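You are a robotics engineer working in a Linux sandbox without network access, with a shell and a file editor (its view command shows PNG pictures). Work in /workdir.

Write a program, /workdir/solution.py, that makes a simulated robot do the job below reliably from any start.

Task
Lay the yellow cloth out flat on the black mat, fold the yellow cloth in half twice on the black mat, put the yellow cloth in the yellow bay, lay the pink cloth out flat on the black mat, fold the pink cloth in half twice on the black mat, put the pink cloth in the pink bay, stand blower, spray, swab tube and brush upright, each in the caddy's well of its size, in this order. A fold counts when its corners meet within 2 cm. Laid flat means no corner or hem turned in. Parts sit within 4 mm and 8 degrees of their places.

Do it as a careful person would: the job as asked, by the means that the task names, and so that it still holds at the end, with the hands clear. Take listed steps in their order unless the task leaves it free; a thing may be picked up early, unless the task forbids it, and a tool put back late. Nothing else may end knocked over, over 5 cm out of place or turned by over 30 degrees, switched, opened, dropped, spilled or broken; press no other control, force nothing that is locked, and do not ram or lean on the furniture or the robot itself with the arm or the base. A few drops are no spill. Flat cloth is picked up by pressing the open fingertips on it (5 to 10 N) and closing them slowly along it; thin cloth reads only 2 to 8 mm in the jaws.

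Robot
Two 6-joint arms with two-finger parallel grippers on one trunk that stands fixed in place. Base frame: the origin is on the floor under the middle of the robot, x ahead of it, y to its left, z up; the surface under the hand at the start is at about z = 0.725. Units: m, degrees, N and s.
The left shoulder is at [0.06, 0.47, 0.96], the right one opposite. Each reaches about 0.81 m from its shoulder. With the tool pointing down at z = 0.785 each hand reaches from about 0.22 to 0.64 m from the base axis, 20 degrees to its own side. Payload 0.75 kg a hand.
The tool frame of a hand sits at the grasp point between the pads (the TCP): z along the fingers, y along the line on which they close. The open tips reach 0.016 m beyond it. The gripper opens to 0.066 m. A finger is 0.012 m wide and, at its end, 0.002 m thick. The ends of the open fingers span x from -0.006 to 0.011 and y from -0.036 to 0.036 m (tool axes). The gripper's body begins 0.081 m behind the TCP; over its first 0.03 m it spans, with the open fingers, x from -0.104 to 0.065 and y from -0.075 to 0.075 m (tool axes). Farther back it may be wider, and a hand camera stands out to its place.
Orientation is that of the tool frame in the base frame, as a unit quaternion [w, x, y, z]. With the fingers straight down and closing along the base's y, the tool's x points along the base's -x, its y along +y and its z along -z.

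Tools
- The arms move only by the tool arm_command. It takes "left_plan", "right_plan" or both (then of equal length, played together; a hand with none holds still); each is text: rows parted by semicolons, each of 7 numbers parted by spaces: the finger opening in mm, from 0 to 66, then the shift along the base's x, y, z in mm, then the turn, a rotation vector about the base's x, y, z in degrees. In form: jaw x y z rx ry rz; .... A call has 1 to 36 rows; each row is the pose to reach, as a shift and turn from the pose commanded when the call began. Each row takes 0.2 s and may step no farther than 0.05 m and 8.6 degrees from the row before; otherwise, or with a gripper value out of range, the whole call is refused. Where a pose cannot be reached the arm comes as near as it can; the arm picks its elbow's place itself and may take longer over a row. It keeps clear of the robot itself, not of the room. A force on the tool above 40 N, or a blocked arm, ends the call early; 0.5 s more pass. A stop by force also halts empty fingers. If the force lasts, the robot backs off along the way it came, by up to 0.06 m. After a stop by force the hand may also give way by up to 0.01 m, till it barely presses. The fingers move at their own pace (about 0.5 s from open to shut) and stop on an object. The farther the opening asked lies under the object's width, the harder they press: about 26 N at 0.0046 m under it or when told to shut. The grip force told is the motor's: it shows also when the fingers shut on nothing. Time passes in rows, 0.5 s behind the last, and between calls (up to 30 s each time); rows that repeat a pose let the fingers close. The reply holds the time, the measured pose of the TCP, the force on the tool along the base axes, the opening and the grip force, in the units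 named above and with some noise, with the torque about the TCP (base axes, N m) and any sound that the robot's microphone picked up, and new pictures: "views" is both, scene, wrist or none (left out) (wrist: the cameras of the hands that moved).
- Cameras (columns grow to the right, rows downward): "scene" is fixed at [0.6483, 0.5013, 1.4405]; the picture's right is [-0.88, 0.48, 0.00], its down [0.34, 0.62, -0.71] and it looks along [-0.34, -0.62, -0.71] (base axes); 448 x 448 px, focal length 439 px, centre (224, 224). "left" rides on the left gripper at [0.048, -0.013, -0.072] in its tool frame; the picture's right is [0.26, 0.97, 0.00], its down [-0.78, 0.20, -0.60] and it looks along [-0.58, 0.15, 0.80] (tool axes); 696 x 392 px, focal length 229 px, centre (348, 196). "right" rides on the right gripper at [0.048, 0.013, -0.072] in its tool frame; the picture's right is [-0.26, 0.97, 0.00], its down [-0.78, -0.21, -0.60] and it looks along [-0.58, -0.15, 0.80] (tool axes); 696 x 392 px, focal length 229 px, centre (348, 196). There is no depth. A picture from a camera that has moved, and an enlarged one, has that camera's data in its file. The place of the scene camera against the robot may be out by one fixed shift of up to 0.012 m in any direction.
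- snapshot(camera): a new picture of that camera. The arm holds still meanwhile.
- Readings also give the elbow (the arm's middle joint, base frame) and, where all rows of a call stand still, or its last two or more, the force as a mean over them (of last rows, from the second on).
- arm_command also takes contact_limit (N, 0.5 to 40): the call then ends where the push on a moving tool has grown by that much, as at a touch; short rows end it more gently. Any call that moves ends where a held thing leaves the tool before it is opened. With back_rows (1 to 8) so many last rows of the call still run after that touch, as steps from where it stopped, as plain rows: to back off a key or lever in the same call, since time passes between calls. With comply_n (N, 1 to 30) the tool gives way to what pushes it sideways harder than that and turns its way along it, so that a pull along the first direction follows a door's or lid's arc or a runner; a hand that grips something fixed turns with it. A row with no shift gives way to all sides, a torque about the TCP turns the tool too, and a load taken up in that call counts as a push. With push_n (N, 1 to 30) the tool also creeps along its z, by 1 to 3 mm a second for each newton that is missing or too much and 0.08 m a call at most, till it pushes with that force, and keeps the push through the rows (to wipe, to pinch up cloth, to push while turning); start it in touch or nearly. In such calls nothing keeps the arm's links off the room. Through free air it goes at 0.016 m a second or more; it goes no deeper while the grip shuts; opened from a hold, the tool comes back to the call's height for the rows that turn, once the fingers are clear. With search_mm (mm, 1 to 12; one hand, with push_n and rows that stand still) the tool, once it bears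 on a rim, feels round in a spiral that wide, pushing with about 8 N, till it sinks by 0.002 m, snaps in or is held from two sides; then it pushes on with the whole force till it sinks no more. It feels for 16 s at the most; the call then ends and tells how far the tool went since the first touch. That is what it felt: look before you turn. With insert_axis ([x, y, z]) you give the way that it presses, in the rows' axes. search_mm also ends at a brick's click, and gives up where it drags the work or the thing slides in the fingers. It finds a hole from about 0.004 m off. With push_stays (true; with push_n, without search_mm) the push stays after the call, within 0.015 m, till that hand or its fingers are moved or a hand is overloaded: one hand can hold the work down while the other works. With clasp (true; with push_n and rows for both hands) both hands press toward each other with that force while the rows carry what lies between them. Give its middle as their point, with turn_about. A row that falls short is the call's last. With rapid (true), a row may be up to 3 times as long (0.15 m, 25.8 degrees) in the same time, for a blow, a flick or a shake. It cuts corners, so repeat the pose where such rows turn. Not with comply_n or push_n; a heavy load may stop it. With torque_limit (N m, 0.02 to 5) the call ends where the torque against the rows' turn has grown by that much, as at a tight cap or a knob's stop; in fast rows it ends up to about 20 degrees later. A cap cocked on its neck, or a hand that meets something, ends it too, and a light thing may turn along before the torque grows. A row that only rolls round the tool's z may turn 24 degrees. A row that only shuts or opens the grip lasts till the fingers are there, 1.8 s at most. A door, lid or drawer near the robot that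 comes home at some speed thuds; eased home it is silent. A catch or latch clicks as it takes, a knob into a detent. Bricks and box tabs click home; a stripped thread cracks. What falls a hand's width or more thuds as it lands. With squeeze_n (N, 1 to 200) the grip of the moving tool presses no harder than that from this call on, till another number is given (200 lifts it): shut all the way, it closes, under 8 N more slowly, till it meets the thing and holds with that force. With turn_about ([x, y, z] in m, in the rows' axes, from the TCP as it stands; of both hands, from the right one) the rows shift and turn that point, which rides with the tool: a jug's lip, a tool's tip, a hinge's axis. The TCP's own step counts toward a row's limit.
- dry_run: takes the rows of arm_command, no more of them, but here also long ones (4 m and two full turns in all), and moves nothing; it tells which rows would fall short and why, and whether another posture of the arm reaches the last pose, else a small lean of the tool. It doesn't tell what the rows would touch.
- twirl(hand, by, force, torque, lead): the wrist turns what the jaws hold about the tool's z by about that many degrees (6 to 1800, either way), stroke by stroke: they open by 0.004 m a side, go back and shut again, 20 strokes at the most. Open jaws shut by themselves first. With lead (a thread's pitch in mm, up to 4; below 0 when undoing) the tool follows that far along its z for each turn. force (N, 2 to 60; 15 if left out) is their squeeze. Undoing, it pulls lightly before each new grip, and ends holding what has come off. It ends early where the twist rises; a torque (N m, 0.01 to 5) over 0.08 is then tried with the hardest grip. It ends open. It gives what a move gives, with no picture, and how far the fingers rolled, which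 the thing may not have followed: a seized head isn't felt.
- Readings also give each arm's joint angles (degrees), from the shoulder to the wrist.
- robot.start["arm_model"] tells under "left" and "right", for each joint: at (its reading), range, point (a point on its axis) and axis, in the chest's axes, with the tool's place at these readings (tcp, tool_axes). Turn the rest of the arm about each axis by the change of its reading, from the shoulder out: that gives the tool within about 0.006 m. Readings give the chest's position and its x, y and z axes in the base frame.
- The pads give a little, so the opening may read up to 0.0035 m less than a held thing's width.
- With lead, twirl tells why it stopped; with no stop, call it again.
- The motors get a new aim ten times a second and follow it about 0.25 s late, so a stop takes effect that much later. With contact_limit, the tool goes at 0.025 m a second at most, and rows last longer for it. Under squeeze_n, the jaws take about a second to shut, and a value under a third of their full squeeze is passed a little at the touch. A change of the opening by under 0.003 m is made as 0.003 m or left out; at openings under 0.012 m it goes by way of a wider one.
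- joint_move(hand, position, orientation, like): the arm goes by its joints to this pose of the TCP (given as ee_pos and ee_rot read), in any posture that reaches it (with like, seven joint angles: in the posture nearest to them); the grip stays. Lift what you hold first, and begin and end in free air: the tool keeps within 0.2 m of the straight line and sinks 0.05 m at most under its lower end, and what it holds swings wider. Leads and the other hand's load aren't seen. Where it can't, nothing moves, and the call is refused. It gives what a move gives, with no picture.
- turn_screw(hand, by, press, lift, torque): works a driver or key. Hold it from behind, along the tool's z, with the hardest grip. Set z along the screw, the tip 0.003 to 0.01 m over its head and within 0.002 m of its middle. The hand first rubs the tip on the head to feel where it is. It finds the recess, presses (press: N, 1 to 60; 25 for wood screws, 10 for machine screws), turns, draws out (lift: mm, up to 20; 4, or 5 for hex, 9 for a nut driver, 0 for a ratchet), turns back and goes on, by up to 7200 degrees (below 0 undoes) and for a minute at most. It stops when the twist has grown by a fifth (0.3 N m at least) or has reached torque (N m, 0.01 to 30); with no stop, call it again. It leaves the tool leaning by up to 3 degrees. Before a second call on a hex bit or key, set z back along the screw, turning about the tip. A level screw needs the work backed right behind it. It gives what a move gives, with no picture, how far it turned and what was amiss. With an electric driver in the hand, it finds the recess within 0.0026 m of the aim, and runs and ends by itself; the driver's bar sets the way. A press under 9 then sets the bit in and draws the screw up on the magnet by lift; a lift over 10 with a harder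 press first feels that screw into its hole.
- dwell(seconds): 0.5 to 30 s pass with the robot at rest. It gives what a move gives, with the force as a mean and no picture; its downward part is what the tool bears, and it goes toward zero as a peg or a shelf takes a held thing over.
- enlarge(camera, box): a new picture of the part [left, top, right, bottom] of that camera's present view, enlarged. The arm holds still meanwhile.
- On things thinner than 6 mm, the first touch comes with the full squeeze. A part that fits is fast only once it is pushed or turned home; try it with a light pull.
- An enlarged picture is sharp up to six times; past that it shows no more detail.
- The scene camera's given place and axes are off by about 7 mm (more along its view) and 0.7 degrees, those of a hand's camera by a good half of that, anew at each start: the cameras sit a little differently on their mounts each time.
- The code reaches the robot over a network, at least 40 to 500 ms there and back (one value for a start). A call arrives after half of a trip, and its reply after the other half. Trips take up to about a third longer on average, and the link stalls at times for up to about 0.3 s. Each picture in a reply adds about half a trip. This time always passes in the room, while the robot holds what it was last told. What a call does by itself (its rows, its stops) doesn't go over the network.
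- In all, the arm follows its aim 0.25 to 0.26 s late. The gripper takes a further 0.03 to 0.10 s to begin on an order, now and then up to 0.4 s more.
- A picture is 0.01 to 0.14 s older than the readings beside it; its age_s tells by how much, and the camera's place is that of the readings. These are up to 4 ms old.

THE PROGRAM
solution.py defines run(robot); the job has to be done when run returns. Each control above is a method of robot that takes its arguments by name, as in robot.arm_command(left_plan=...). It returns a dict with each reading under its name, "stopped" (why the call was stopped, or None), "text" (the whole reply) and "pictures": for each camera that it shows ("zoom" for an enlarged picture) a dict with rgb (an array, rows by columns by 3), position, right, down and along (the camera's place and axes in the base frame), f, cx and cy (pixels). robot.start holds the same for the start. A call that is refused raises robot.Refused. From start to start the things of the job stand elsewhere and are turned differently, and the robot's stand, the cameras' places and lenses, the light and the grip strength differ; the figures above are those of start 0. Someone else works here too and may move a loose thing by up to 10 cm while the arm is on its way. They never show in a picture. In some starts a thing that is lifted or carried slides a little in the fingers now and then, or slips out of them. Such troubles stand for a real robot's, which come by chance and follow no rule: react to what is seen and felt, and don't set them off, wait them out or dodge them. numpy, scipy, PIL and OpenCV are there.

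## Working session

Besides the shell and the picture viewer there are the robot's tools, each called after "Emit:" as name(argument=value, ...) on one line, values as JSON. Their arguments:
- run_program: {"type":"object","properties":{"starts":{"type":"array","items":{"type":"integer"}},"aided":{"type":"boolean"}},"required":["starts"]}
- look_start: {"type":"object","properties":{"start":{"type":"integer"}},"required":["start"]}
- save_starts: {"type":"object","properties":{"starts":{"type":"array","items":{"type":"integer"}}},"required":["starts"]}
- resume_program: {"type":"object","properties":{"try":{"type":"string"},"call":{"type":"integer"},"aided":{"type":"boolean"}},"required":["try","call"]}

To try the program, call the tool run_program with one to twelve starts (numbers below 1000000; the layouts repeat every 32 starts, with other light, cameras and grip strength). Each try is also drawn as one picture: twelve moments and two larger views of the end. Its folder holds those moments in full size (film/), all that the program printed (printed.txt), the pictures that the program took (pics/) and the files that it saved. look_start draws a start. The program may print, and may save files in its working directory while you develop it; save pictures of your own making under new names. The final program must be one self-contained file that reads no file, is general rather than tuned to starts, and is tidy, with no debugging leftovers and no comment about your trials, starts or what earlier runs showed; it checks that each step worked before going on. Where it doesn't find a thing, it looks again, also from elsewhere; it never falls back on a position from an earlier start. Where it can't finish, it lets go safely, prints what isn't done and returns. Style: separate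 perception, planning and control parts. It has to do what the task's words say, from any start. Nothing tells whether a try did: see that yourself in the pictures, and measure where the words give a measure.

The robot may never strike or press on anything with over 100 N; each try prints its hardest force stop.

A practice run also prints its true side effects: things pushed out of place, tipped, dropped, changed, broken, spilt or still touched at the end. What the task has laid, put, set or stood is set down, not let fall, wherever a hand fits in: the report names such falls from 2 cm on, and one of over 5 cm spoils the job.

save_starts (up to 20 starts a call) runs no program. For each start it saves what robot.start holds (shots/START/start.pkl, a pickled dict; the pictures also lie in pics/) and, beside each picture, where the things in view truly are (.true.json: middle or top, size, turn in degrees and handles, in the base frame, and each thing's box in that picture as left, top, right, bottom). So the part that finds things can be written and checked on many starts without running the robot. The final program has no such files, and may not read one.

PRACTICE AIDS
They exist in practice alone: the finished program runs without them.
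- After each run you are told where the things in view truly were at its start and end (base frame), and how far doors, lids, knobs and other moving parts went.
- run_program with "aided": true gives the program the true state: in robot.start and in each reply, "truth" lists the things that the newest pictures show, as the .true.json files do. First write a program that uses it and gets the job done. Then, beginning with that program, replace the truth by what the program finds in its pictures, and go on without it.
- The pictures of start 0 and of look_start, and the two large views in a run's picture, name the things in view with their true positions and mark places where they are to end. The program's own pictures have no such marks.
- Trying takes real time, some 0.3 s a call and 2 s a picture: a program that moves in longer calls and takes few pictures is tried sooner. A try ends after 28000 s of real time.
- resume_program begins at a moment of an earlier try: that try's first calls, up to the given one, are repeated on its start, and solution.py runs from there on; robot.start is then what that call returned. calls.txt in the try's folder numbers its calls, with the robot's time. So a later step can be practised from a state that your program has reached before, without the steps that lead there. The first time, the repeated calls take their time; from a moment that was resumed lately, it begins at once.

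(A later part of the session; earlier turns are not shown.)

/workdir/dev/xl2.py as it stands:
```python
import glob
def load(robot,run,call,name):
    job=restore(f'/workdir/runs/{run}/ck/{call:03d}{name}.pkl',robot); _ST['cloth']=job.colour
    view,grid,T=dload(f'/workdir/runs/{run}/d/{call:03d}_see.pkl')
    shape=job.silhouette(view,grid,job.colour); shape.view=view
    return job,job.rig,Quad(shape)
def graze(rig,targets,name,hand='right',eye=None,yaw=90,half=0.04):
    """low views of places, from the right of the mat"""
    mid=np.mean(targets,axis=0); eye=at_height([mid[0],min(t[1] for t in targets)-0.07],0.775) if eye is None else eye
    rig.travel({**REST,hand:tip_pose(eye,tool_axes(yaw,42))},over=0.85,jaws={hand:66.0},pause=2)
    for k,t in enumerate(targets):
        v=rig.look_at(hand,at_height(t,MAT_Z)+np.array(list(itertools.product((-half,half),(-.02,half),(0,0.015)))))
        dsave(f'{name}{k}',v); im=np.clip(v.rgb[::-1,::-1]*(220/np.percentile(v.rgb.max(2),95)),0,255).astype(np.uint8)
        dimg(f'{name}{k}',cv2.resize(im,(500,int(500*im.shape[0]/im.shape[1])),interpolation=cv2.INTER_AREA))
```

```bash
cd /workdir; wc -l src/*.py dev/dbg.py dev/xl2.py dev/xl3.py dev/x36.py; cat src/e_job2.py
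```

```text
   188 src/a_geometry.py
   284 src/b_perception.py
   168 src/b_perception2.py
   221 src/b_perception3.py
    91 src/c_planning.py
   455 src/c_planning2.py
   103 src/c_planning3.py
   290 src/d_control.py
    56 src/e_job.py
   298 src/e_job2.py
   221 src/e_job3.py
    24 src/f_run.py
   120 dev/dbg.py
    14 dev/xl2.py
    30 dev/xl3.py
    25 dev/x36.py
  2588 total


# --------------------------------------------------------------------------------------
# The job: one cloth
# --------------------------------------------------------------------------------------
class ClothJob:
    """Lays one cloth flat, folds it twice and puts it in its bay, looking after each move."""

    MOVES = 30

    def __init__(self, rig, colour):
        self.rig, self.colour = rig, colour
        self.table = Table(rig.kinematics, rig.calibration.place("mat"), rig.calibration.place("caddy"), np.zeros((0, 2)))
        self.bay = self.table.caddy.apply(at_height(BAY_CENTRES[colour], 0.0))[:2]
        self.history, self.expected, self.neat_lays = History(), None, 0

    def silhouette(self, view, grid, colour):
        return cloth_silhouette(view, colour, grid, barred=over_caddy(self.table.caddy, grid.points(0.0), 0.003))

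    def places_to_look(self):
        """Where the cloth should be, then where the scene camera shows it, then all over the table."""
        if self.expected is not None:
            yield self.expected
        self.rig.rest(*HANDS)
        shape = self.silhouette(self.rig.look("scene"), Grid(np.array([0.15, -0.6]), np.array([0.8, 0.55]), 0.002), self.colour)
        if shape:
            yield shape.centre
        yield from (self.table.on_mat(0.0, y) for y in (0.0, 0.25, 0.45))

    def find(self, cover=0.16):
        """The cloth's silhouette, from a viewpoint that shows all of it."""
        for centre in self.places_to_look():
            best = None
            for attempt in range(3):
                hand = "left" if centre[1] > (0.08 if attempt < 2 else -0.05) else "right"
                view, grid = self.rig.survey(hand, centre, cover + 0.02 * attempt, 0.07)
                shape = self.silhouette(view, grid, self.colour)
                if shape is None:
                    break
                shape.view = view  #dbg
                best = min(best or shape, shape, key=lambda found: found.hidden)
                if shape.hidden < 0.015:
                    break
                dbg("hidden", shape.hidden); draw(shape, view, "hidden")  #dbg
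                centre = (shape.rim.min(axis=0) + shape.rim.max(axis=0)) / 2
            if best:
                other = self.silhouette(view, grid, next(colour for colour in BAY_CENTRES if colour != self.colour))
                self.table.other_cloth = other.rim if other else self.table.other_cloth
                self.expected = best.centre
                report(self, best)  #dbg
                return best
        raise Unfinished(f"the {self.colour} cloth was not found")

    def lies_square(self, quad):
        """Whether the cloth lies open on the mat with straight hems, whatever its very corners do."""
        dbg("quad", mm(quad.lengths), "dent bulge blunt skew margin", mm([quad.dent, quad.bulge, quad.blunt, quad.skew, quad.margin_on(self.table.mat, MAT_SIZE)]), mm(quad.blunts))  #dbg
        return (np.all(np.abs(quad.lengths - CLOTH_SIDE) < 0.013) and quad.skew < 0.02 and quad.dent < 0.009
                and quad.blunt < 0.03 and quad.margin_on(self.table.mat, MAT_SIZE) > 0)

    def iron(self, sheet):
        """Rubs out the ridges that the fingers left in the near hem. Gives the sheet as it then lies."""
        nearly_open = (np.all(np.abs(sheet.lengths - CLOTH_SIDE + 0.008) < 0.025) and sheet.dent < 0.02
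                       and sheet.margin_on(self.table.mat, MAT_SIZE) > -0.005)
        strokes = rubbing(self.table, sheet) if self.history.ridged and nearly_open else None
        self.history.ridged = False
        if strokes is None:
            return sheet
        offsets(self, sheet, "ridged")  #dbg
        self.rig.rub(strokes)
        return Quad(self.find())

    def smooth_corners(self, sheet):
        """Strokes out the corners that are curled in. Gives the sheet as it then lies."""
        plans = [smoothing(self.table, sheet, corner) for corner in np.flatnonzero(sheet.blunts > 0.007)]
        for hand, stroke in filter(None, plans):
            show(sheet.shape, "smooth", {hand: stroke}); offsets(self, sheet, "before")  #dbg
            if self.rig.touch({hand: stroke}):
                self.rig.stroke({hand: stroke}, 64.0, [*np.linspace(0.125, 1, 8), 1.0])
            self.rig.withdraw([hand])
        return Quad(self.find()) if any(plans) else sheet

    def lay_flat(self):
        """Spreads the cloth by ever better corners till it lies flat on the mat."""
        best_area, idle, tolerance = 0.0, 0, 0.011
        for _ in range(self.MOVES):
            sheet = self.iron(Quad(self.find()))
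            if self.lies_square(sheet):
                sheet = self.smooth_corners(sheet)
                offsets(self, sheet, "square")  #dbg
                if self.lies_square(sheet) and sheet.blunt < tolerance:
                    return sheet
                tolerance += 0.004
            shape = sheet.shape
            best_area, idle = (shape.area, 0) if shape.area > best_area + 0.003 else (best_area, idle + 1)
            stuck = idle > 3 and shape.area < 0.8 * CLOTH_SIDE ** 2
            spread = None if stuck else plan_spread(self.table, shape, self.history)
            if spread:
                show(shape, "spread", spread.grasps, spread.handles)  #dbg
                self.spread(spread)
                continue
            drag = plan_drag(self.table, shape, self.history)
            if drag is None:
                raise Unfinished(f"the {self.colour} cloth is out of reach")
            show(shape, "drag", {drag.hand: drag.grasp}, {drag.hand: drag.handle})  #dbg
            self.drag(drag)
            best_area, idle = 0.0, 0
        raise Unfinished(f"the {self.colour} cloth could not be laid flat")

    def take(self, grasps, handles):
        """Takes hold and lifts a little. If a hand is empty, lets go again and notes where."""
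        rig = self.rig
        if len(rig.take(grasps)) == len(grasps):
            rig.shift({hand: 0.025 * UP for hand in grasps}, speed=0.08)
            state(rig, grasps, "lifted")  #dbg
        empty = [hand for hand in grasps if hand not in rig.holding(grasps) or rig.jaw[hand] > 0]
        if empty:
            dbg("MISSED", empty)  #dbg
            self.history.missed += [handles[hand].point for hand in empty]
            rig.let_go(grasps)
        return not empty

    def set_down(self, hands):
        """After a move was cut short: lowers whatever the hands hold on to the table."""
        rig = self.rig
        dbg("SET DOWN")  #dbg
        ends = {hand: rig.pose(hand) for hand in hands}
        aside = at_height(self.table.on_mat(0.0, 0.05) - np.mean([pose.tip[:2] for pose in ends.values()], axis=0), 0.0)
        for height in (max(0.82, *(pose.tip[2] for pose in ends.values())), MAT_Z + 0.035):
            rig.follow({hand: leaning_into_reach(rig.kinematics[hand], tip_pose(at_height(pose.tip + aside, height), pose.R))
                        for hand, pose in ends.items()}, speed=0.12)
        rig.let_go(hands)
        self.history, self.expected = History(), self.table.on_mat(0.0, 0.05)

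    def drag(self, plan):
        rig, hand = self.rig, plan.hand
        if not self.take({hand: plan.grasp}, {hand: plan.handle}):
            return
        if rig.pursue({hand: plan.rise}, pause=2) or rig.pursue({hand: plan.lay}):
            return self.set_down([hand])
        rig.let_go([hand])
        start, end = plan.rise[-1].tip[:2], plan.lay[-1].tip[:2]
        self.history = History(unit(start - end), [end] * int(plan.handle.merit > 0.9))
        self.expected = end + 0.15 * self.history.trail

    def tauten(self, span, now):
        """Draws the hands apart till the cloth between them is taut. Gives its length, or None."""
        rig, now = self.rig, now.copy()
        length = span_state({hand: rig.pose(hand) for hand in HANDS})[4]
        for step in range(10):
            now[4] += 0.022
            stop = rig.follow(span.paths([now]), speed=0.07, pause=1)
            before, length = length, span_state({hand: rig.pose(hand) for hand in HANDS})[4]
            pull = (rig.force("right") - rig.force("left"))[:2] @ direction(now[3])
            dbg("tauten", mm([now[4], length, length - before]), round(pull, 1))  #dbg
            if stop or len(rig.holding(HANDS)) < 2 or length > 0.34:
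                break
            if pull > 16 or step and length - before < 0.01:
                return length - 0.004
        return None

    def spread(self, plan):
        rig, span = self.rig, plan.span
        if not self.take(plan.grasps, plan.handles):
            return
        now = span_state({hand: rig.pose(hand) for hand in HANDS})
        hanging = hanging_state(self.table, now[4])
        if rig.pursue(span.paths(between(now, hanging, 3))):
            return self.set_down(HANDS)
        taut = self.tauten(span, hanging)
        length = taut or span_state({hand: rig.pose(hand) for hand in HANDS})[4]
        neat = plan.by_hem and taut is not None and 0.17 < taut < 0.235 and self.neat_lays < 2
        self.neat_lays = self.neat_lays + 1 if neat else 0
        start, *lay = (mat_lay if neat else outward_lay)(self.table, length)
        state(rig, HANDS, "taut neat %s" % neat)  #dbg
        if (rig.pursue(span.paths(between([*hanging[:4], length, 0.0], start, 3)), pause=3)
                or rig.pursue(span.paths(lay), speed=0.15, pause=1)):
            return self.set_down(HANDS)
        state(rig, HANDS, "laid")  #dbg
        ends = [rig.pose(hand).tip[:2] for hand in HANDS if plan.handles[hand].merit > 0.9]
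        if neat:
            self.sweep_off(span, lay[-1])
        else:
            rig.let_go(HANDS)
        self.history = History(unit(start[:2] - lay[-1][:2]), ends, doubled=taut is not None and taut > 0.255, ridged=neat)
        self.expected = lay[-1][:2] + 0.115 * self.history.trail

    def sweep_off(self, span, now):
        """Opens the hands a little and goes on, so that the trailing fingers lay down what was held."""
        onward = np.array([*left_of(direction(now[3])), 0.0, 0.0, 0.0, 0.0])
        self.rig.grip({hand: 18.0 for hand in HANDS})
        self.rig.follow(span.paths([now + 0.03 * onward + [0, 0, 0.002, 0, 0, 0],
                                    now + 0.04 * onward + [0, 0, 0.05, 0, 0.03, -now[5]]]), speed=0.08)
        self.rig.withdraw(HANDS)

    def fold_lengthwise(self, sheet):
        """Lifts the cloth by the middles of its side hems and trails it on to the mat, doubled."""
        rig = self.rig
        plan = plan_first_fold(self.table, sheet, self.bay)
        if plan is None:
            return None
        grasps, span, end = plan
        show(sheet.shape, "fold1", grasps)  #dbg
        if len(rig.take(grasps)) < 2:
            rig.let_go(HANDS)
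            return None
        rise, lay = first_fold_states(span_state({hand: rig.pose(hand) for hand in HANDS}), end)
        if rig.pursue(span.paths(rise), speed=0.1, pause=2) or rig.pursue(span.paths(lay), speed=0.1, pause=1):
            self.set_down(HANDS)
            return None
        state(rig, HANDS, "laid")  #dbg
        self.sweep_off(span, lay[-1])
        self.expected = lay[-1][:2] + [0.055, 0.0]
        strip = Quad(self.find(0.14))
        dbg("strip", mm(strip.lengths), "dent bulge blunt skew margin", mm([strip.dent, strip.bulge, strip.blunt, strip.skew, strip.margin_on(self.table.mat, MAT_SIZE)]))  #dbg
        show(strip.shape, "strip", {}); offsets(self, strip, "strip"); checkpoint(self, "strip")  #dbg
        return strip

    def lift_end(self, strip, aside):
        """Scoops up the strip's right end. Gives the grasp if both layers came up, else puts it back."""
        rig, hand = self.rig, "right"
        inward = strip.inward(0)
        edge = strip.rim_at(0, aside)
        grasp = next(iter(scoops(rig.kinematics[hand], at_height(edge, MAT_Z), inward, 50.0)), None)
        grasp = next(iter(scoops(rig.kinematics[hand], at_height(edge, MAT_Z), inward, *[(50.0, 12.0, 0.0, 0.005), (62.0, 12.0, 0.0, 0.008)][(variant() + (self.colour == "pink")) % 2])), None)  #dbg
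        if grasp is None:
            return None
        if not rig.take({hand: grasp}):
            rig.let_go([hand])
            return None
        lifted = held_pose(rig.kinematics[hand], rig.pose(hand).tip[:2] + 0.018 * inward, MAT_Z + 0.03, grasp.yaw, inward, 8)
        rig.pursue({hand: [lifted]}, speed=0.1, pause=1)
        view = rig.look_at(hand, [at_height(edge + offset, z) for offset in itertools.product((-0.03, 0.03), (-0.02, 0.06)) for z in (MAT_Z, lifted.tip[2])])
        bare = bare_stretch(view, self.colour, edge, inward)
        dsave("lift2", view); dimg("lift2", cv2.resize(np.clip(view.rgb * 1.5, 0, 255).astype(np.uint8), (400, 300))); dbg("lift2 opening", grasp.opening, "bare", mm(bare), "width", mm(rig.width(hand)))  #dbg
        if bare > 0.025 and rig.holding([hand]):
            return grasp
        rig.put_back({hand: grasp})
        return None

    def fold_across(self, strip):
        """Turns the strip's right half over on to its left half."""
        rig, hand = self.rig, "right"
        for aside in (0.0, 0.013, -0.013):
            grasp = self.lift_end(strip, aside)
            if grasp:
                break
            strip = Quad(self.find(0.14))
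            show(strip.shape, "again", {}); offsets(self, strip, "again")  #dbg
        else:
            return None
        along = unit(strip.middle_of(2) - strip.middle_of(0))
        end = strip.middle_of(2) - 0.014 * along - (0.005 + aside) * left_of(along)
        arc, sweep = second_fold_paths(rig.kinematics[hand], grasp, grasp.shut.tip[:2], end)
        if rig.pursue({hand: arc}, speed=0.1, pause=1):
            self.set_down([hand])
            return None
        rig.settle([hand], 0.003, 2)
        state(rig, [hand], "laid")  #dbg
        rig.grip({hand: 18.0})
        rig.follow({hand: sweep}, speed=0.08)
        self.expected = strip.centre + 0.06 * along
        packet = Quad(self.find(0.1))
        dbg("packet", mm(packet.lengths), "dent bulge blunt skew margin", mm([packet.dent, packet.bulge, packet.blunt, packet.skew, packet.margin_on(self.table.mat, MAT_SIZE)]))  #dbg
        show(packet.shape, "packet", {}); offsets(self, packet, "packet"); checkpoint(self, "packet")  #dbg
        return packet

    def stow(self, packet):
        """Draws the folded cloth by its fold, low over the caddy's wall, into its bay."""
        rig, hand = self.rig, "right"
        arm = rig.kinematics[hand]
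        grasp = next(iter(scoops(arm, at_height(packet.middle_of(0), MAT_Z), packet.inward(0), 42.0, 12.0)), None)
        if grasp is None or not rig.take({hand: grasp}):
            rig.let_go([hand])
            return False
        way, sweep = stowing_paths(arm, grasp, rig.pose(hand).tip[:2], self.bay, self.table.caddy)
        if rig.pursue({hand: way}, speed=0.08, pause=1):
            self.set_down([hand])
            return False
        rig.settle([hand], 0.003, 2)
        state(rig, [hand], "laid")  #dbg
        rig.grip({hand: 22.0})
        rig.follow({hand: sweep}, speed=0.06)
        view, grid = rig.survey(hand, self.bay, 0.085, 0.02, (0.3,))
        dimg("bay", grid.sample(view, view.rgb, 0.735)[0]); dsave("bay", (view, grid, dict(_ST["truth"]))); spread_of(self.colour); checkpoint(self, "bay")  #dbg
        return True

    def do(self):
        _ST["cloth"] = self.colour  #dbg
        for _ in range(3):
            self.neat_lays = 0
            sheet = self.lay_flat()
            checkpoint(self, "flat")  #dbg
            strip = self.fold_lengthwise(sheet)
            packet = strip and self.fold_across(strip)
            if packet and self.stow(packet):
                return
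            self.history = History(doubled=True)
        raise Unfinished(f"the {self.colour} cloth could not be folded and put in its bay")
```

```bash
cd /workdir; cat src/c_planning2.py
```

```text
# --------------------------------------------------------------------------------------
# Planning: taking hold of cloth
# --------------------------------------------------------------------------------------
SIDES = {"left": 1, "right": -1}


def tilted(pose, toward, degrees):
    """The pose with its fingertips kept in place and pointing more toward a direction."""
    return tip_pose(pose.tip, turn(-np.radians(degrees) * at_height(left_of(toward), 0.0)) @ pose.R)


def leaning_into_reach(arm, pose):
    """The pose with its fingertips kept in place, leaning outward as far as it takes."""
    for lean in range(0, 70, 2):
        leaning = tilted(pose, direction(radial(arm, pose.tip)), lean)
        if arm.inverse(leaning)[1] > 0.016:
            break
    return leaning


def rolled(arm, pose, toward, degrees):
    """The pose tilted by up to so many degrees, as far as the wrist stays well bent and off the trunk."""
    for tilt in np.linspace(0, degrees, 9)[1:] if degrees else ():
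        if arm.inverse(tilted(pose, toward, tilt))[0][4] < np.radians(15) or arm.off_trunk(tilted(pose, toward, tilt)) < 0.001:
            return tilted(pose, toward, tilt - degrees / 8)
    return tilted(pose, toward, degrees)


def can_follow(arm, poses):
    """Whether the arm reaches all the poses, one after the other without unwinding a joint."""
    angles = np.array([arm.inverse(pose)[0] for pose in poses])
    return all(arm.reaches(pose, 0.008) for pose in poses) and np.abs(np.diff(angles, axis=0)).max() < np.radians(100)


def between(start, end, count):
    """So many even steps from one list of numbers to another, without the start."""
    return list(np.linspace(np.asarray(start, float), np.asarray(end, float), count + 1)[1:])


@dataclass
class Grasp:
    """The open fingertips press on at `pose`; the tool goes by `drift` while they shut."""

    pose: Pose
    yaw: float
    opening: float
    drift: np.ndarray
    force: float
    cost: float

    @property
    def shut(self):
        return self.pose.shifted(self.drift)

    @property
    def fingertips(self):
        return self.pose.tip[:2] + np.outer([-1, 1], self.pose.R[:2, 1]) * self.opening / 2000


def grasps_at(arm, tip, closing, opening, tilt, drift, force, cost=0.0):
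    """The ways to set both fingertips down round `tip`, closing along a direction."""
    found = []
    for yaw in heading(closing) + np.array([90, -90]):
        twist = abs(wrap(yaw - radial(arm, tip)))
        poses = ((lean, tilted(tip_pose(tip, tool_axes(yaw, lean if twist < 100 else -0.7 * lean)), closing, tilt))
                 for lean in range(0, 41, 4))
        poses = ((lean, pose) for lean, pose in poses if arm.reaches(pose) and arm.reaches(pose.shifted(drift + 0.04 * UP)))
        found += [Grasp(pose, yaw, opening, drift, force, cost + (lean / 40) ** 2 + (twist / 150) ** 2)
                  for lean, pose in itertools.islice(poses, 0, 7, 3)]
    return sorted(found, key=lambda grasp: grasp.cost)


def scoops(arm, edge, inward, opening=42.0, tilt=12.0, cost=0.0, beside=0.005, drift=0.01):
    """Grasps of all the layers at an edge: the outer fingertip comes down beside it and
    pushes it up against the inner one."""
    middle = edge + at_height((opening / 2000 - beside) * inward, opening / 2000 * np.sin(np.radians(tilt)))
    return grasps_at(arm, middle, inward, opening, tilt, at_height(drift * inward, edge[2] - middle[2]), 6.0, cost)


def pinches(arm, middle, closing, opening=40.0, cost=0.0):
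    """Grasps of the top layer alone: both fingertips press on it and raise a ridge."""
    return grasps_at(arm, middle, closing, opening, 0.0, np.zeros(3), 8.0, cost)


@dataclass
class Span:
    """Two hands that hold the ends of a line. A state of it is: x, y and z of its middle,
    its heading from right to left, its length, and the fingers' roll toward its right."""

    arms: dict
    twists: dict

    def poses(self, state):
        x, y, z, bearing, length, roll = state
        along = direction(bearing)
        for pitch in range(0, 41, 6):
            poses = {}
            for hand, side in SIDES.items():
                axes = tool_axes(bearing + self.twists[hand], pitch, heading(-side * along))
                pose = tip_pose(np.array([x, y, z]) + at_height(side * length / 2 * along, 0.0), axes)
                poses[hand] = leaning_into_reach(self.arms[hand], rolled(self.arms[hand], pose, -left_of(along), roll))
            if hands_gap(*poses.values()) > 0.015:
                break
        return poses

    def paths(self, states):
        poses = [self.poses(state) for state in states]
        return {hand: [pair[hand] for pair in poses] for hand in HANDS}

    def can_follow(self, grasps, states):
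        paths = self.paths(states)
        return (all(can_follow(self.arms[hand], [grasps[hand].shut] + paths[hand]) for hand in HANDS)
                and all(hands_gap(*pair) > 0.005 for pair in zip(*paths.values())))


def span_state(poses):
    """The state of the line between the fingertips at these poses."""
    across = (poses["left"].tip - poses["right"].tip)[:2]
    return np.array([*(poses["left"].tip + poses["right"].tip) / 2, 90 + wrap(heading(across) - 90), norm(across), 0.0])


def grasp_pairs(options):
    """Pairs of grasps that keep the hands clear of each other, the handiest first."""
    for pair in sorted(itertools.product(options["left"], options["right"]), key=lambda pair: pair[0].cost + pair[1].cost):
        if all(hands_gap(*(grasp.pose.shifted(share * grasp.drift) for grasp in pair)) > 0.01 for share in (0, 1)):
            yield dict(zip(HANDS, pair))


# --------------------------------------------------------------------------------------
# Planning: opening a crumpled cloth
# --------------------------------------------------------------------------------------
@dataclass
class Table:
    """What the cloth's plans need to know of the place of work."""

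    arms: dict
    mat: Pose
    caddy: Pose
    other_cloth: np.ndarray

    def surface(self, place):
        on_mat = np.all(np.abs(self.mat.inverse().apply(at_height(place, 0.0))[:2]) < MAT_SIZE / 2)
        return at_height(place, MAT_Z if on_mat else TABLE_Z)

    def is_clear(self, grasp):
        """Whether the fingertips keep on the table and off the caddy and the other cloth."""
        return not any(tip[0] < self.on_mat(-0.17, 0.0)[0] or over_caddy(self.caddy, tip, 0.015)
                       or (np.linalg.norm(self.other_cloth - tip, axis=1) < 0.012).any() for tip in grasp.fingertips)

    def on_mat(self, x, y):
        """A place given from the mat's middle along its sides."""
        return self.mat.apply([x, y, 0.0])[:2]

    @property
    def lane(self):
        """The y of the free lane, between both arms, in which a cloth is opened."""
        ahead = self.other_cloth[self.other_cloth[:, 1] > self.mat.p[1], 1]
        return float(np.clip(ahead.min(initial=1.0) - 0.17, self.mat.p[1] + 0.04, 0.0))


@dataclass
class Handle:
    """A place on a cloth's rim by which it may be taken."""

    point: np.ndarray
    inward: np.ndarray
    merit: float
    corner: Corner = None

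    @property
    def is_square(self):
        return self.corner is not None and abs(self.corner.angle - 90) < 22 and self.corner.crookedness < 0.002


@dataclass
class History:
    """What the last moves tell of a cloth: which way it trailed, where true corners were let
    go, whether it may lie double, whether the fingers left ridges in its near hem, and where a
    grasp came up empty."""

    trail: np.ndarray = None
    released: list = field(default_factory=list)
    doubled: bool = False
    ridged: bool = False
    missed: list = field(default_factory=list)


def find_handles(shape, history):
    """The corners of the silhouette, by how likely each is a corner of the cloth, and plain
    places on its outer rim between them. What hung lowest, and so trailed, is a corner."""
    handles = []
    for corner in shape.corners:
        merit = 0.7 * np.exp(-((corner.angle - 90) / 25) ** 2 - (corner.crookedness / 0.003) ** 2) + 0.1
        if history.trail is not None:
            merit += 0.8 * np.exp((corner.point @ history.trail - shape.extent(history.trail)[1]) / 0.05)
        merit += 0.5 * any(norm(corner.point - place) < 0.055 for place in history.released)
        square = corner.crookedness < 0.003
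        handles.append(Handle(corner.point, corner.inward if square else shape.inward(corner.index), merit, corner))
    hull = cv2.convexHull((1000 * shape.rim).astype(np.float32))
    for index in range(0, len(shape.rim), 25):
        point = shape.rim[index]
        if cv2.pointPolygonTest(hull, tuple(1000 * point), True) < 5 and all(norm(point - h.point) > 0.02 for h in handles):
            handles.append(Handle(point, shape.inward(index), 0.0))
    for handle in handles:
        handle.merit -= 0.3 * sum(norm(handle.point - place) < 0.03 for place in history.missed)
    return handles


def handle_grasps(table, hand, shape, handle, history, toward=None):
    """Grasps by a handle, best on its side toward a place. They keep away from the very tip
    of a corner, which would stay curled from the crease."""
    arm, found = table.arms[hand], []
    if history.doubled != (sum(norm(handle.point - place) < 0.03 for place in history.missed) % 3 == 2):
        for swing in (0, -45, 45, -75, 75):
            target, closing = handle.point + 0.045 * handle.inward, direction(heading(handle.inward) + swing)
            first, last = shape.section(target, closing, 0.07)
            if first < -0.022 and last > 0.022:
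                found += pinches(arm, table.surface(target), closing, 36.0)
        return [grasp for grasp in found if table.is_clear(grasp)]
    index = int(np.linalg.norm(shape.rim - handle.point, axis=1).argmin())
    pointed = handle.corner is not None and handle.corner.angle < 135
    for run, swing in itertools.product((-38, 38) if pointed else (-30, 0, 30), (0, -30, 30)):
        site = (index + run) % len(shape.rim)
        aside = 0.0 if toward is None or not pointed else 1 - unit(shape.rim[site] - handle.point) @ unit(toward - handle.point)
        closing = direction(heading(shape.inward(site, 12)) + swing)
        found += scoops(arm, table.surface(shape.rim[site]), closing, cost=(swing / 60) ** 2 + 0.3 * aside)
    return [grasp for grasp in found if table.is_clear(grasp)]


def hem_direction(handle, other):
    """The direction of the straight hem that leads from a square corner toward another, or None."""
    if not handle.is_square:
        return None
    hem = max((handle.corner.ahead, handle.corner.behind), key=lambda way: way @ (other.point - handle.point))
    return hem if hem @ unit(other.point - handle.point) > 0.85 else None


@dataclass
class Spread:
    """A plan to take a cloth by two places, draw it taut and lay it out."""

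    handles: dict
    grasps: dict
    span: Span
    by_hem: bool


def hanging_state(table, length):
    return np.array([0.36, table.lane, MAT_Z + 0.3, 90.0, length, 0.0])


def outward_lay(table, length):
    """Trails the cloth out away from the robot, which leaves its lowest corners handy."""
    start = np.array([max(table.on_mat(-0.165, 0)[0], 0.27), table.lane, MAT_Z + 0.28, 90.0, length, 0.0])
    return [start] + between(start, [start[0] + 0.335, table.lane, MAT_Z + 0.022, 90.0, length, 0.0], 6)


def mat_lay(table, length):
    """Trails a cloth that hangs from one hem in toward the robot, square on the mat. Its lower
    hem touches down while the hands already move, so that it stays behind."""
    bearing, out = heading(table.mat.R[:, 1]), np.clip(0.43 - table.mat.p[0], 0.0, 0.01)
    ways = [[*table.on_mat(x + out, 0.008 + 0.04 * x), MAT_Z + z, bearing, length, roll]
            for x, z, roll in ((0.18, 0.31, 0), (0.165, 0.262, 0), (0.115, 0.236, 0), (-0.115, 0.016, 25))]
    return [np.array(way) for way in ways[:-1]] + between(*ways[-2:], 6)


def hem_grasps(table, hand, shape, handle, hem):
    """Grasps across a hem, as near to its end as it lies straight."""
    inward = left_of(hem) * np.sign(left_of(hem) @ handle.inward)
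    for run in (0.021, 0.028, 0.035):
        inside = handle.point + run * hem + 0.02 * inward
        first, _ = shape.section(inside, inward, 0.04)
        if first < -0.014:
            return [grasp for grasp in scoops(table.arms[hand], table.surface(inside + first * inward), inward) if table.is_clear(grasp)]
    return []


def hem_spread(table, shape, handles, history):
    """A spread by the two ends of one hem, or None."""
    hems = {hand: hem_direction(handles[hand], handles[other]) for hand, other in zip(HANDS, HANDS[::-1])}
    if history.doubled or any(hem is None for hem in hems.values()):
        return None
    options = {hand: hem_grasps(table, hand, shape, handles[hand], hem) for hand, hem in hems.items()}
    for grasps in itertools.islice(grasp_pairs(options), 4):
        span = Span(table.arms, {hand: grasps[hand].yaw - heading(-side * hems[hand]) for hand, side in SIDES.items()})
        state = span_state({hand: grasp.shut for hand, grasp in grasps.items()})
        rise = between(state, hanging_state(table, state[4]), 3)
        if all(span.can_follow(grasps, rise + lay(table, 0.215)) for lay in (outward_lay, mat_lay)):
            return Spread(handles, grasps, span, True)
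    return None


def rough_spread(table, shape, handles, history):
    options = {hand: handle_grasps(table, hand, shape, handles[hand], history, handles[other].point)
               for hand, other in zip(HANDS, HANDS[::-1])}
    for grasps in itertools.islice(grasp_pairs(options), 4):
        state = span_state({hand: grasp.shut for hand, grasp in grasps.items()})
        span = Span(table.arms, {hand: grasp.yaw - state[3] for hand, grasp in grasps.items()})
        if span.can_follow(grasps, between(state, hanging_state(table, state[4]), 3) + outward_lay(table, state[4])):
            return Spread(handles, grasps, span, False)
    return None


def pair_merit(shape, one, other):
    """Best are two likely corners a side's length apart, with all the cloth on one side of them."""
    length = norm(one.point - other.point)
    offsets = (shape.rim - one.point) @ left_of(unit(other.point - one.point))
    beyond = min(offsets.max(), -offsets.min())
    return one.merit + other.merit - 8 * max(0.0, 0.23 - length) - 20 * max(0.0, length - 0.275) - 12 * beyond


def near_hem(shape):
    """The ends of the side toward the robot, if the cloth lies nearly open and that side is whole."""
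    quad = Quad(shape)
    if shape.area < 0.7 * CLOTH_SIDE ** 2 or abs(quad.lengths[3] - CLOTH_SIDE) > 0.02:
        return []
    corners = [Corner(quad.corners[k], unit(quad.sides[k]), -unit(quad.sides[k - 1]), 0.0, 0) for k in (3, 0)]
    return [{hand: Handle(corner.point, corner.inward, 1.0, corner) for hand, corner in zip(HANDS, corners)}]


def handle_pairs(shape, history):
    """Places for both hands, the most promising first."""
    pairs = [(pair_merit(shape, *pair), sorted(pair, key=lambda handle: -handle.point[1]))
             for pair in itertools.combinations(find_handles(shape, history), 2) if norm(pair[0].point - pair[1].point) > 0.15]
    return [dict(zip(HANDS, order)) for merit, pair in sorted(pairs, key=lambda entry: -entry[0])[:12] if merit > 0.6
            for order in [pair, pair[::-1]][:1 + (abs(unit(pair[0].point - pair[1].point)[1]) < 0.5)]]


def plan_spread(table, shape, history):
    """The most promising spread that the arms can do, by a hem if they can, or None."""
    pairs = handle_pairs(shape, history)
    tries = [(hem_spread, handles) for handles in pairs[:6] + near_hem(shape)] + [(rough_spread, handles) for handles in pairs]
    for planner, handles in tries:
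        plan = planner(table, shape, handles, history)
        if plan:
            dbg("spread merit", [round(float(h.merit), 2) for h in handles.values()], "hem", plan.by_hem)  #dbg
            return plan
    return None


@dataclass
class Drag:
    """A plan to hang a cloth from one hand and trail it out across the lane."""

    hand: str
    handle: Handle
    grasp: Grasp
    rise: list
    lay: list


def drag_by(table, hand, handle, grasp):
    arm, side = table.arms[hand], SIDES[hand]
    start = np.array([max(table.on_mat(-0.11, 0)[0], 0.32), table.lane - side * 0.21, MAT_Z + 0.35])
    end = np.array([start[0] + 0.12, table.lane + side * 0.18, MAT_Z + 0.022])
    first = radial(arm, grasp.shut.tip) + wrap(grasp.yaw - radial(arm, grasp.shut.tip))
    outward = radial(arm, (start + end) / 2)
    untwisted = wrap(first + heading(start - end) - heading(handle.inward) - outward)
    top = at_height(0.6 * grasp.shut.tip + 0.4 * start, start[2])
    for limit in (120, 80, 40):
        yaw = outward + np.clip(untwisted, -limit, limit)
        halfway = [*top, (first + yaw) / 2]
        rise, lay = ([leaning_into_reach(arm, tip_pose(way[:3], tool_axes(way[3]))) for way in ways] for ways in (
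            between([*grasp.shut.tip, first], halfway, 3) + between(halfway, [*start, yaw], 3),
            between([*start, yaw], [*end, yaw], 6)))
        if can_follow(arm, [grasp.shut] + rise + lay):
            return Drag(hand, handle, grasp, rise, lay)
    return None


def plan_drag(table, shape, history):
    """A drag by the likeliest corner that a hand can get, or None."""
    handles = sorted(find_handles(shape, history), key=lambda handle: -handle.merit - 3 * norm(handle.point - shape.centre))
    for handle in handles:
        options = [(hand, grasp) for hand in HANDS for grasp in handle_grasps(table, hand, shape, handle, history)]
        for hand, grasp in sorted(options, key=lambda option: option[1].cost)[:5]:
            plan = drag_by(table, hand, handle, grasp)
            if plan:
                return plan
    return None


# --------------------------------------------------------------------------------------
# Planning: folding and stowing
# --------------------------------------------------------------------------------------
def smoothing(table, sheet, corner):
    """A hand and its stroke that turns out a curled corner: one fingertip pins the cloth while
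    the other, opening, sweeps over the corner. None if neither hand can."""
    outward = unit(sheet.corners[corner] - sheet.centre)
    middle, drift = at_height(sheet.corners[corner] - 0.045 * outward, MAT_Z), at_height(0.035 * outward, 0.0014)
    options = [(hand, stroke) for hand in HANDS for stroke in grasps_at(table.arms[hand], middle, outward, 10.0, 3.0, drift, 7.0)]
    return min(options, key=lambda option: option[1].cost, default=None)


def rubbing(table, sheet):
    """Strokes of both shut hands that iron the ends of the near hem flat, outward, or None."""
    inward = sheet.inward(3)
    options = {hand: grasps_at(table.arms[hand], at_height(sheet.corners[corner] + 0.014 * (sheet.inward(side) + inward), MAT_Z),
                               inward, 0.0, 0.0, at_height(-0.02 * inward, 0.0), 4.0)
               for hand, corner, side in (("left", 3, 2), ("right", 0, 0))}
    return next(grasp_pairs(options), None)


def first_fold_states(now, end):
    """From the pinch up, out, and in again low to `end`, the fold's place and heading."""
    length, outward = now[4], -left_of(direction(end[2]))
    up = now + [0, 0, 0.145, 0, 0.008, 0]
    start = np.array([*(end[:2] + 0.15 * outward), MAT_Z + 0.135, end[2], length + 0.008, 0.0])
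    return between(now, up, 3) + between(up, start, 3), between(start, [*end[:2], MAT_Z + 0.014, end[2], length, 25.0], 6)


def plan_first_fold(table, sheet, bay):
    """Pinches at the middles of the side hems, and a place for the fold in line with the bay."""
    nearer = -0.0025 * sheet.inward(3)
    options = {hand: pinches(table.arms[hand], at_height(sheet.middle_of(side) + 0.021 * sheet.inward(side) + nearer, MAT_Z),
                             unit(sheet.sides[side])) for hand, side in (("left", 2), ("right", 0))}
    in_line = table.mat.inverse().apply(at_height(bay, 0.0))[0] - 0.055
    for grasps in itertools.islice(grasp_pairs(options), 4):
        now = span_state({hand: grasp.shut for hand, grasp in grasps.items()})
        span = Span(table.arms, {hand: grasp.yaw - now[3] for hand, grasp in grasps.items()})
        for x in np.arange(np.clip(in_line, -0.11, -0.02), -0.12, -0.01):
            end = np.array([*table.on_mat(x, -0.005), heading(table.mat.R[:, 1])])
            if span.can_follow(grasps, sum(first_fold_states(now, end), [])):
                return grasps, span, end
    return None


def held_pose(arm, place, z, yaw, toward, tilt):
    return leaning_into_reach(arm, rolled(arm, tip_pose(at_height(place, z), tool_axes(yaw)), toward, tilt))


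def second_fold_paths(arm, grasp, start, end):
    """The arc that turns the held edge over, and the sweep that lays it down."""
    along = unit(end - start)
    arc = [held_pose(arm, start + share * (end - start), MAT_Z + z, grasp.yaw, along, tilt) for share, z, tilt in (
        (0.25, 0.07, 4), (0.5, 0.1, 0), (0.75, 0.07, 0), (0.92, 0.035, 0), (1.0, 0.018, 0))]
    return arc, [held_pose(arm, end + run * along, MAT_Z + z, grasp.yaw, along, 0) for run, z in ((0.035, 0.02), (0.043, 0.07))]


def stowing_paths(arm, grasp, start, bay, caddy):
    """The way of the held fold: over to the bay's line, over the wall and down at the bay's far
    side, the hand turning with the way; and the sweep that lays the fold down."""
    back = caddy.R[:2, 1]
    wall, end = bay + 0.09 * back, bay - 0.047 * back
    run, aside = (start - wall) @ back, (start - wall) - (start - wall) @ back * back
    shares = np.linspace(1, 0, 7)[1:]
    places = [wall + share * run * back + aside * np.sin(share * np.pi / 2) ** 3 for share in shares] + [bay + 0.03 * back, end + 0.008 * back, end]
    heights = [*np.interp(shares, (0, 0.3, 1), (0.052, 0.045, 0.012)), 0.05, 0.044, 0.022]
    trailing = [unit(before - place) for before, place in zip([start] + places, places)]
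    twist = wrap(grasp.yaw - heading(grasp.drift))
    way = [held_pose(arm, place, MAT_Z + z, heading(unit(trail + back)) + twist, back, 12) for place, z, trail in zip(places, heights, trailing)]
    return way, [held_pose(arm, end - run * back, MAT_Z + z, heading(back) + twist, back, tilt)
                 for run, z, tilt in ((0.015, 0.026, 8), (0.03, 0.038, 4), (0.03, 0.09, 0))]
```

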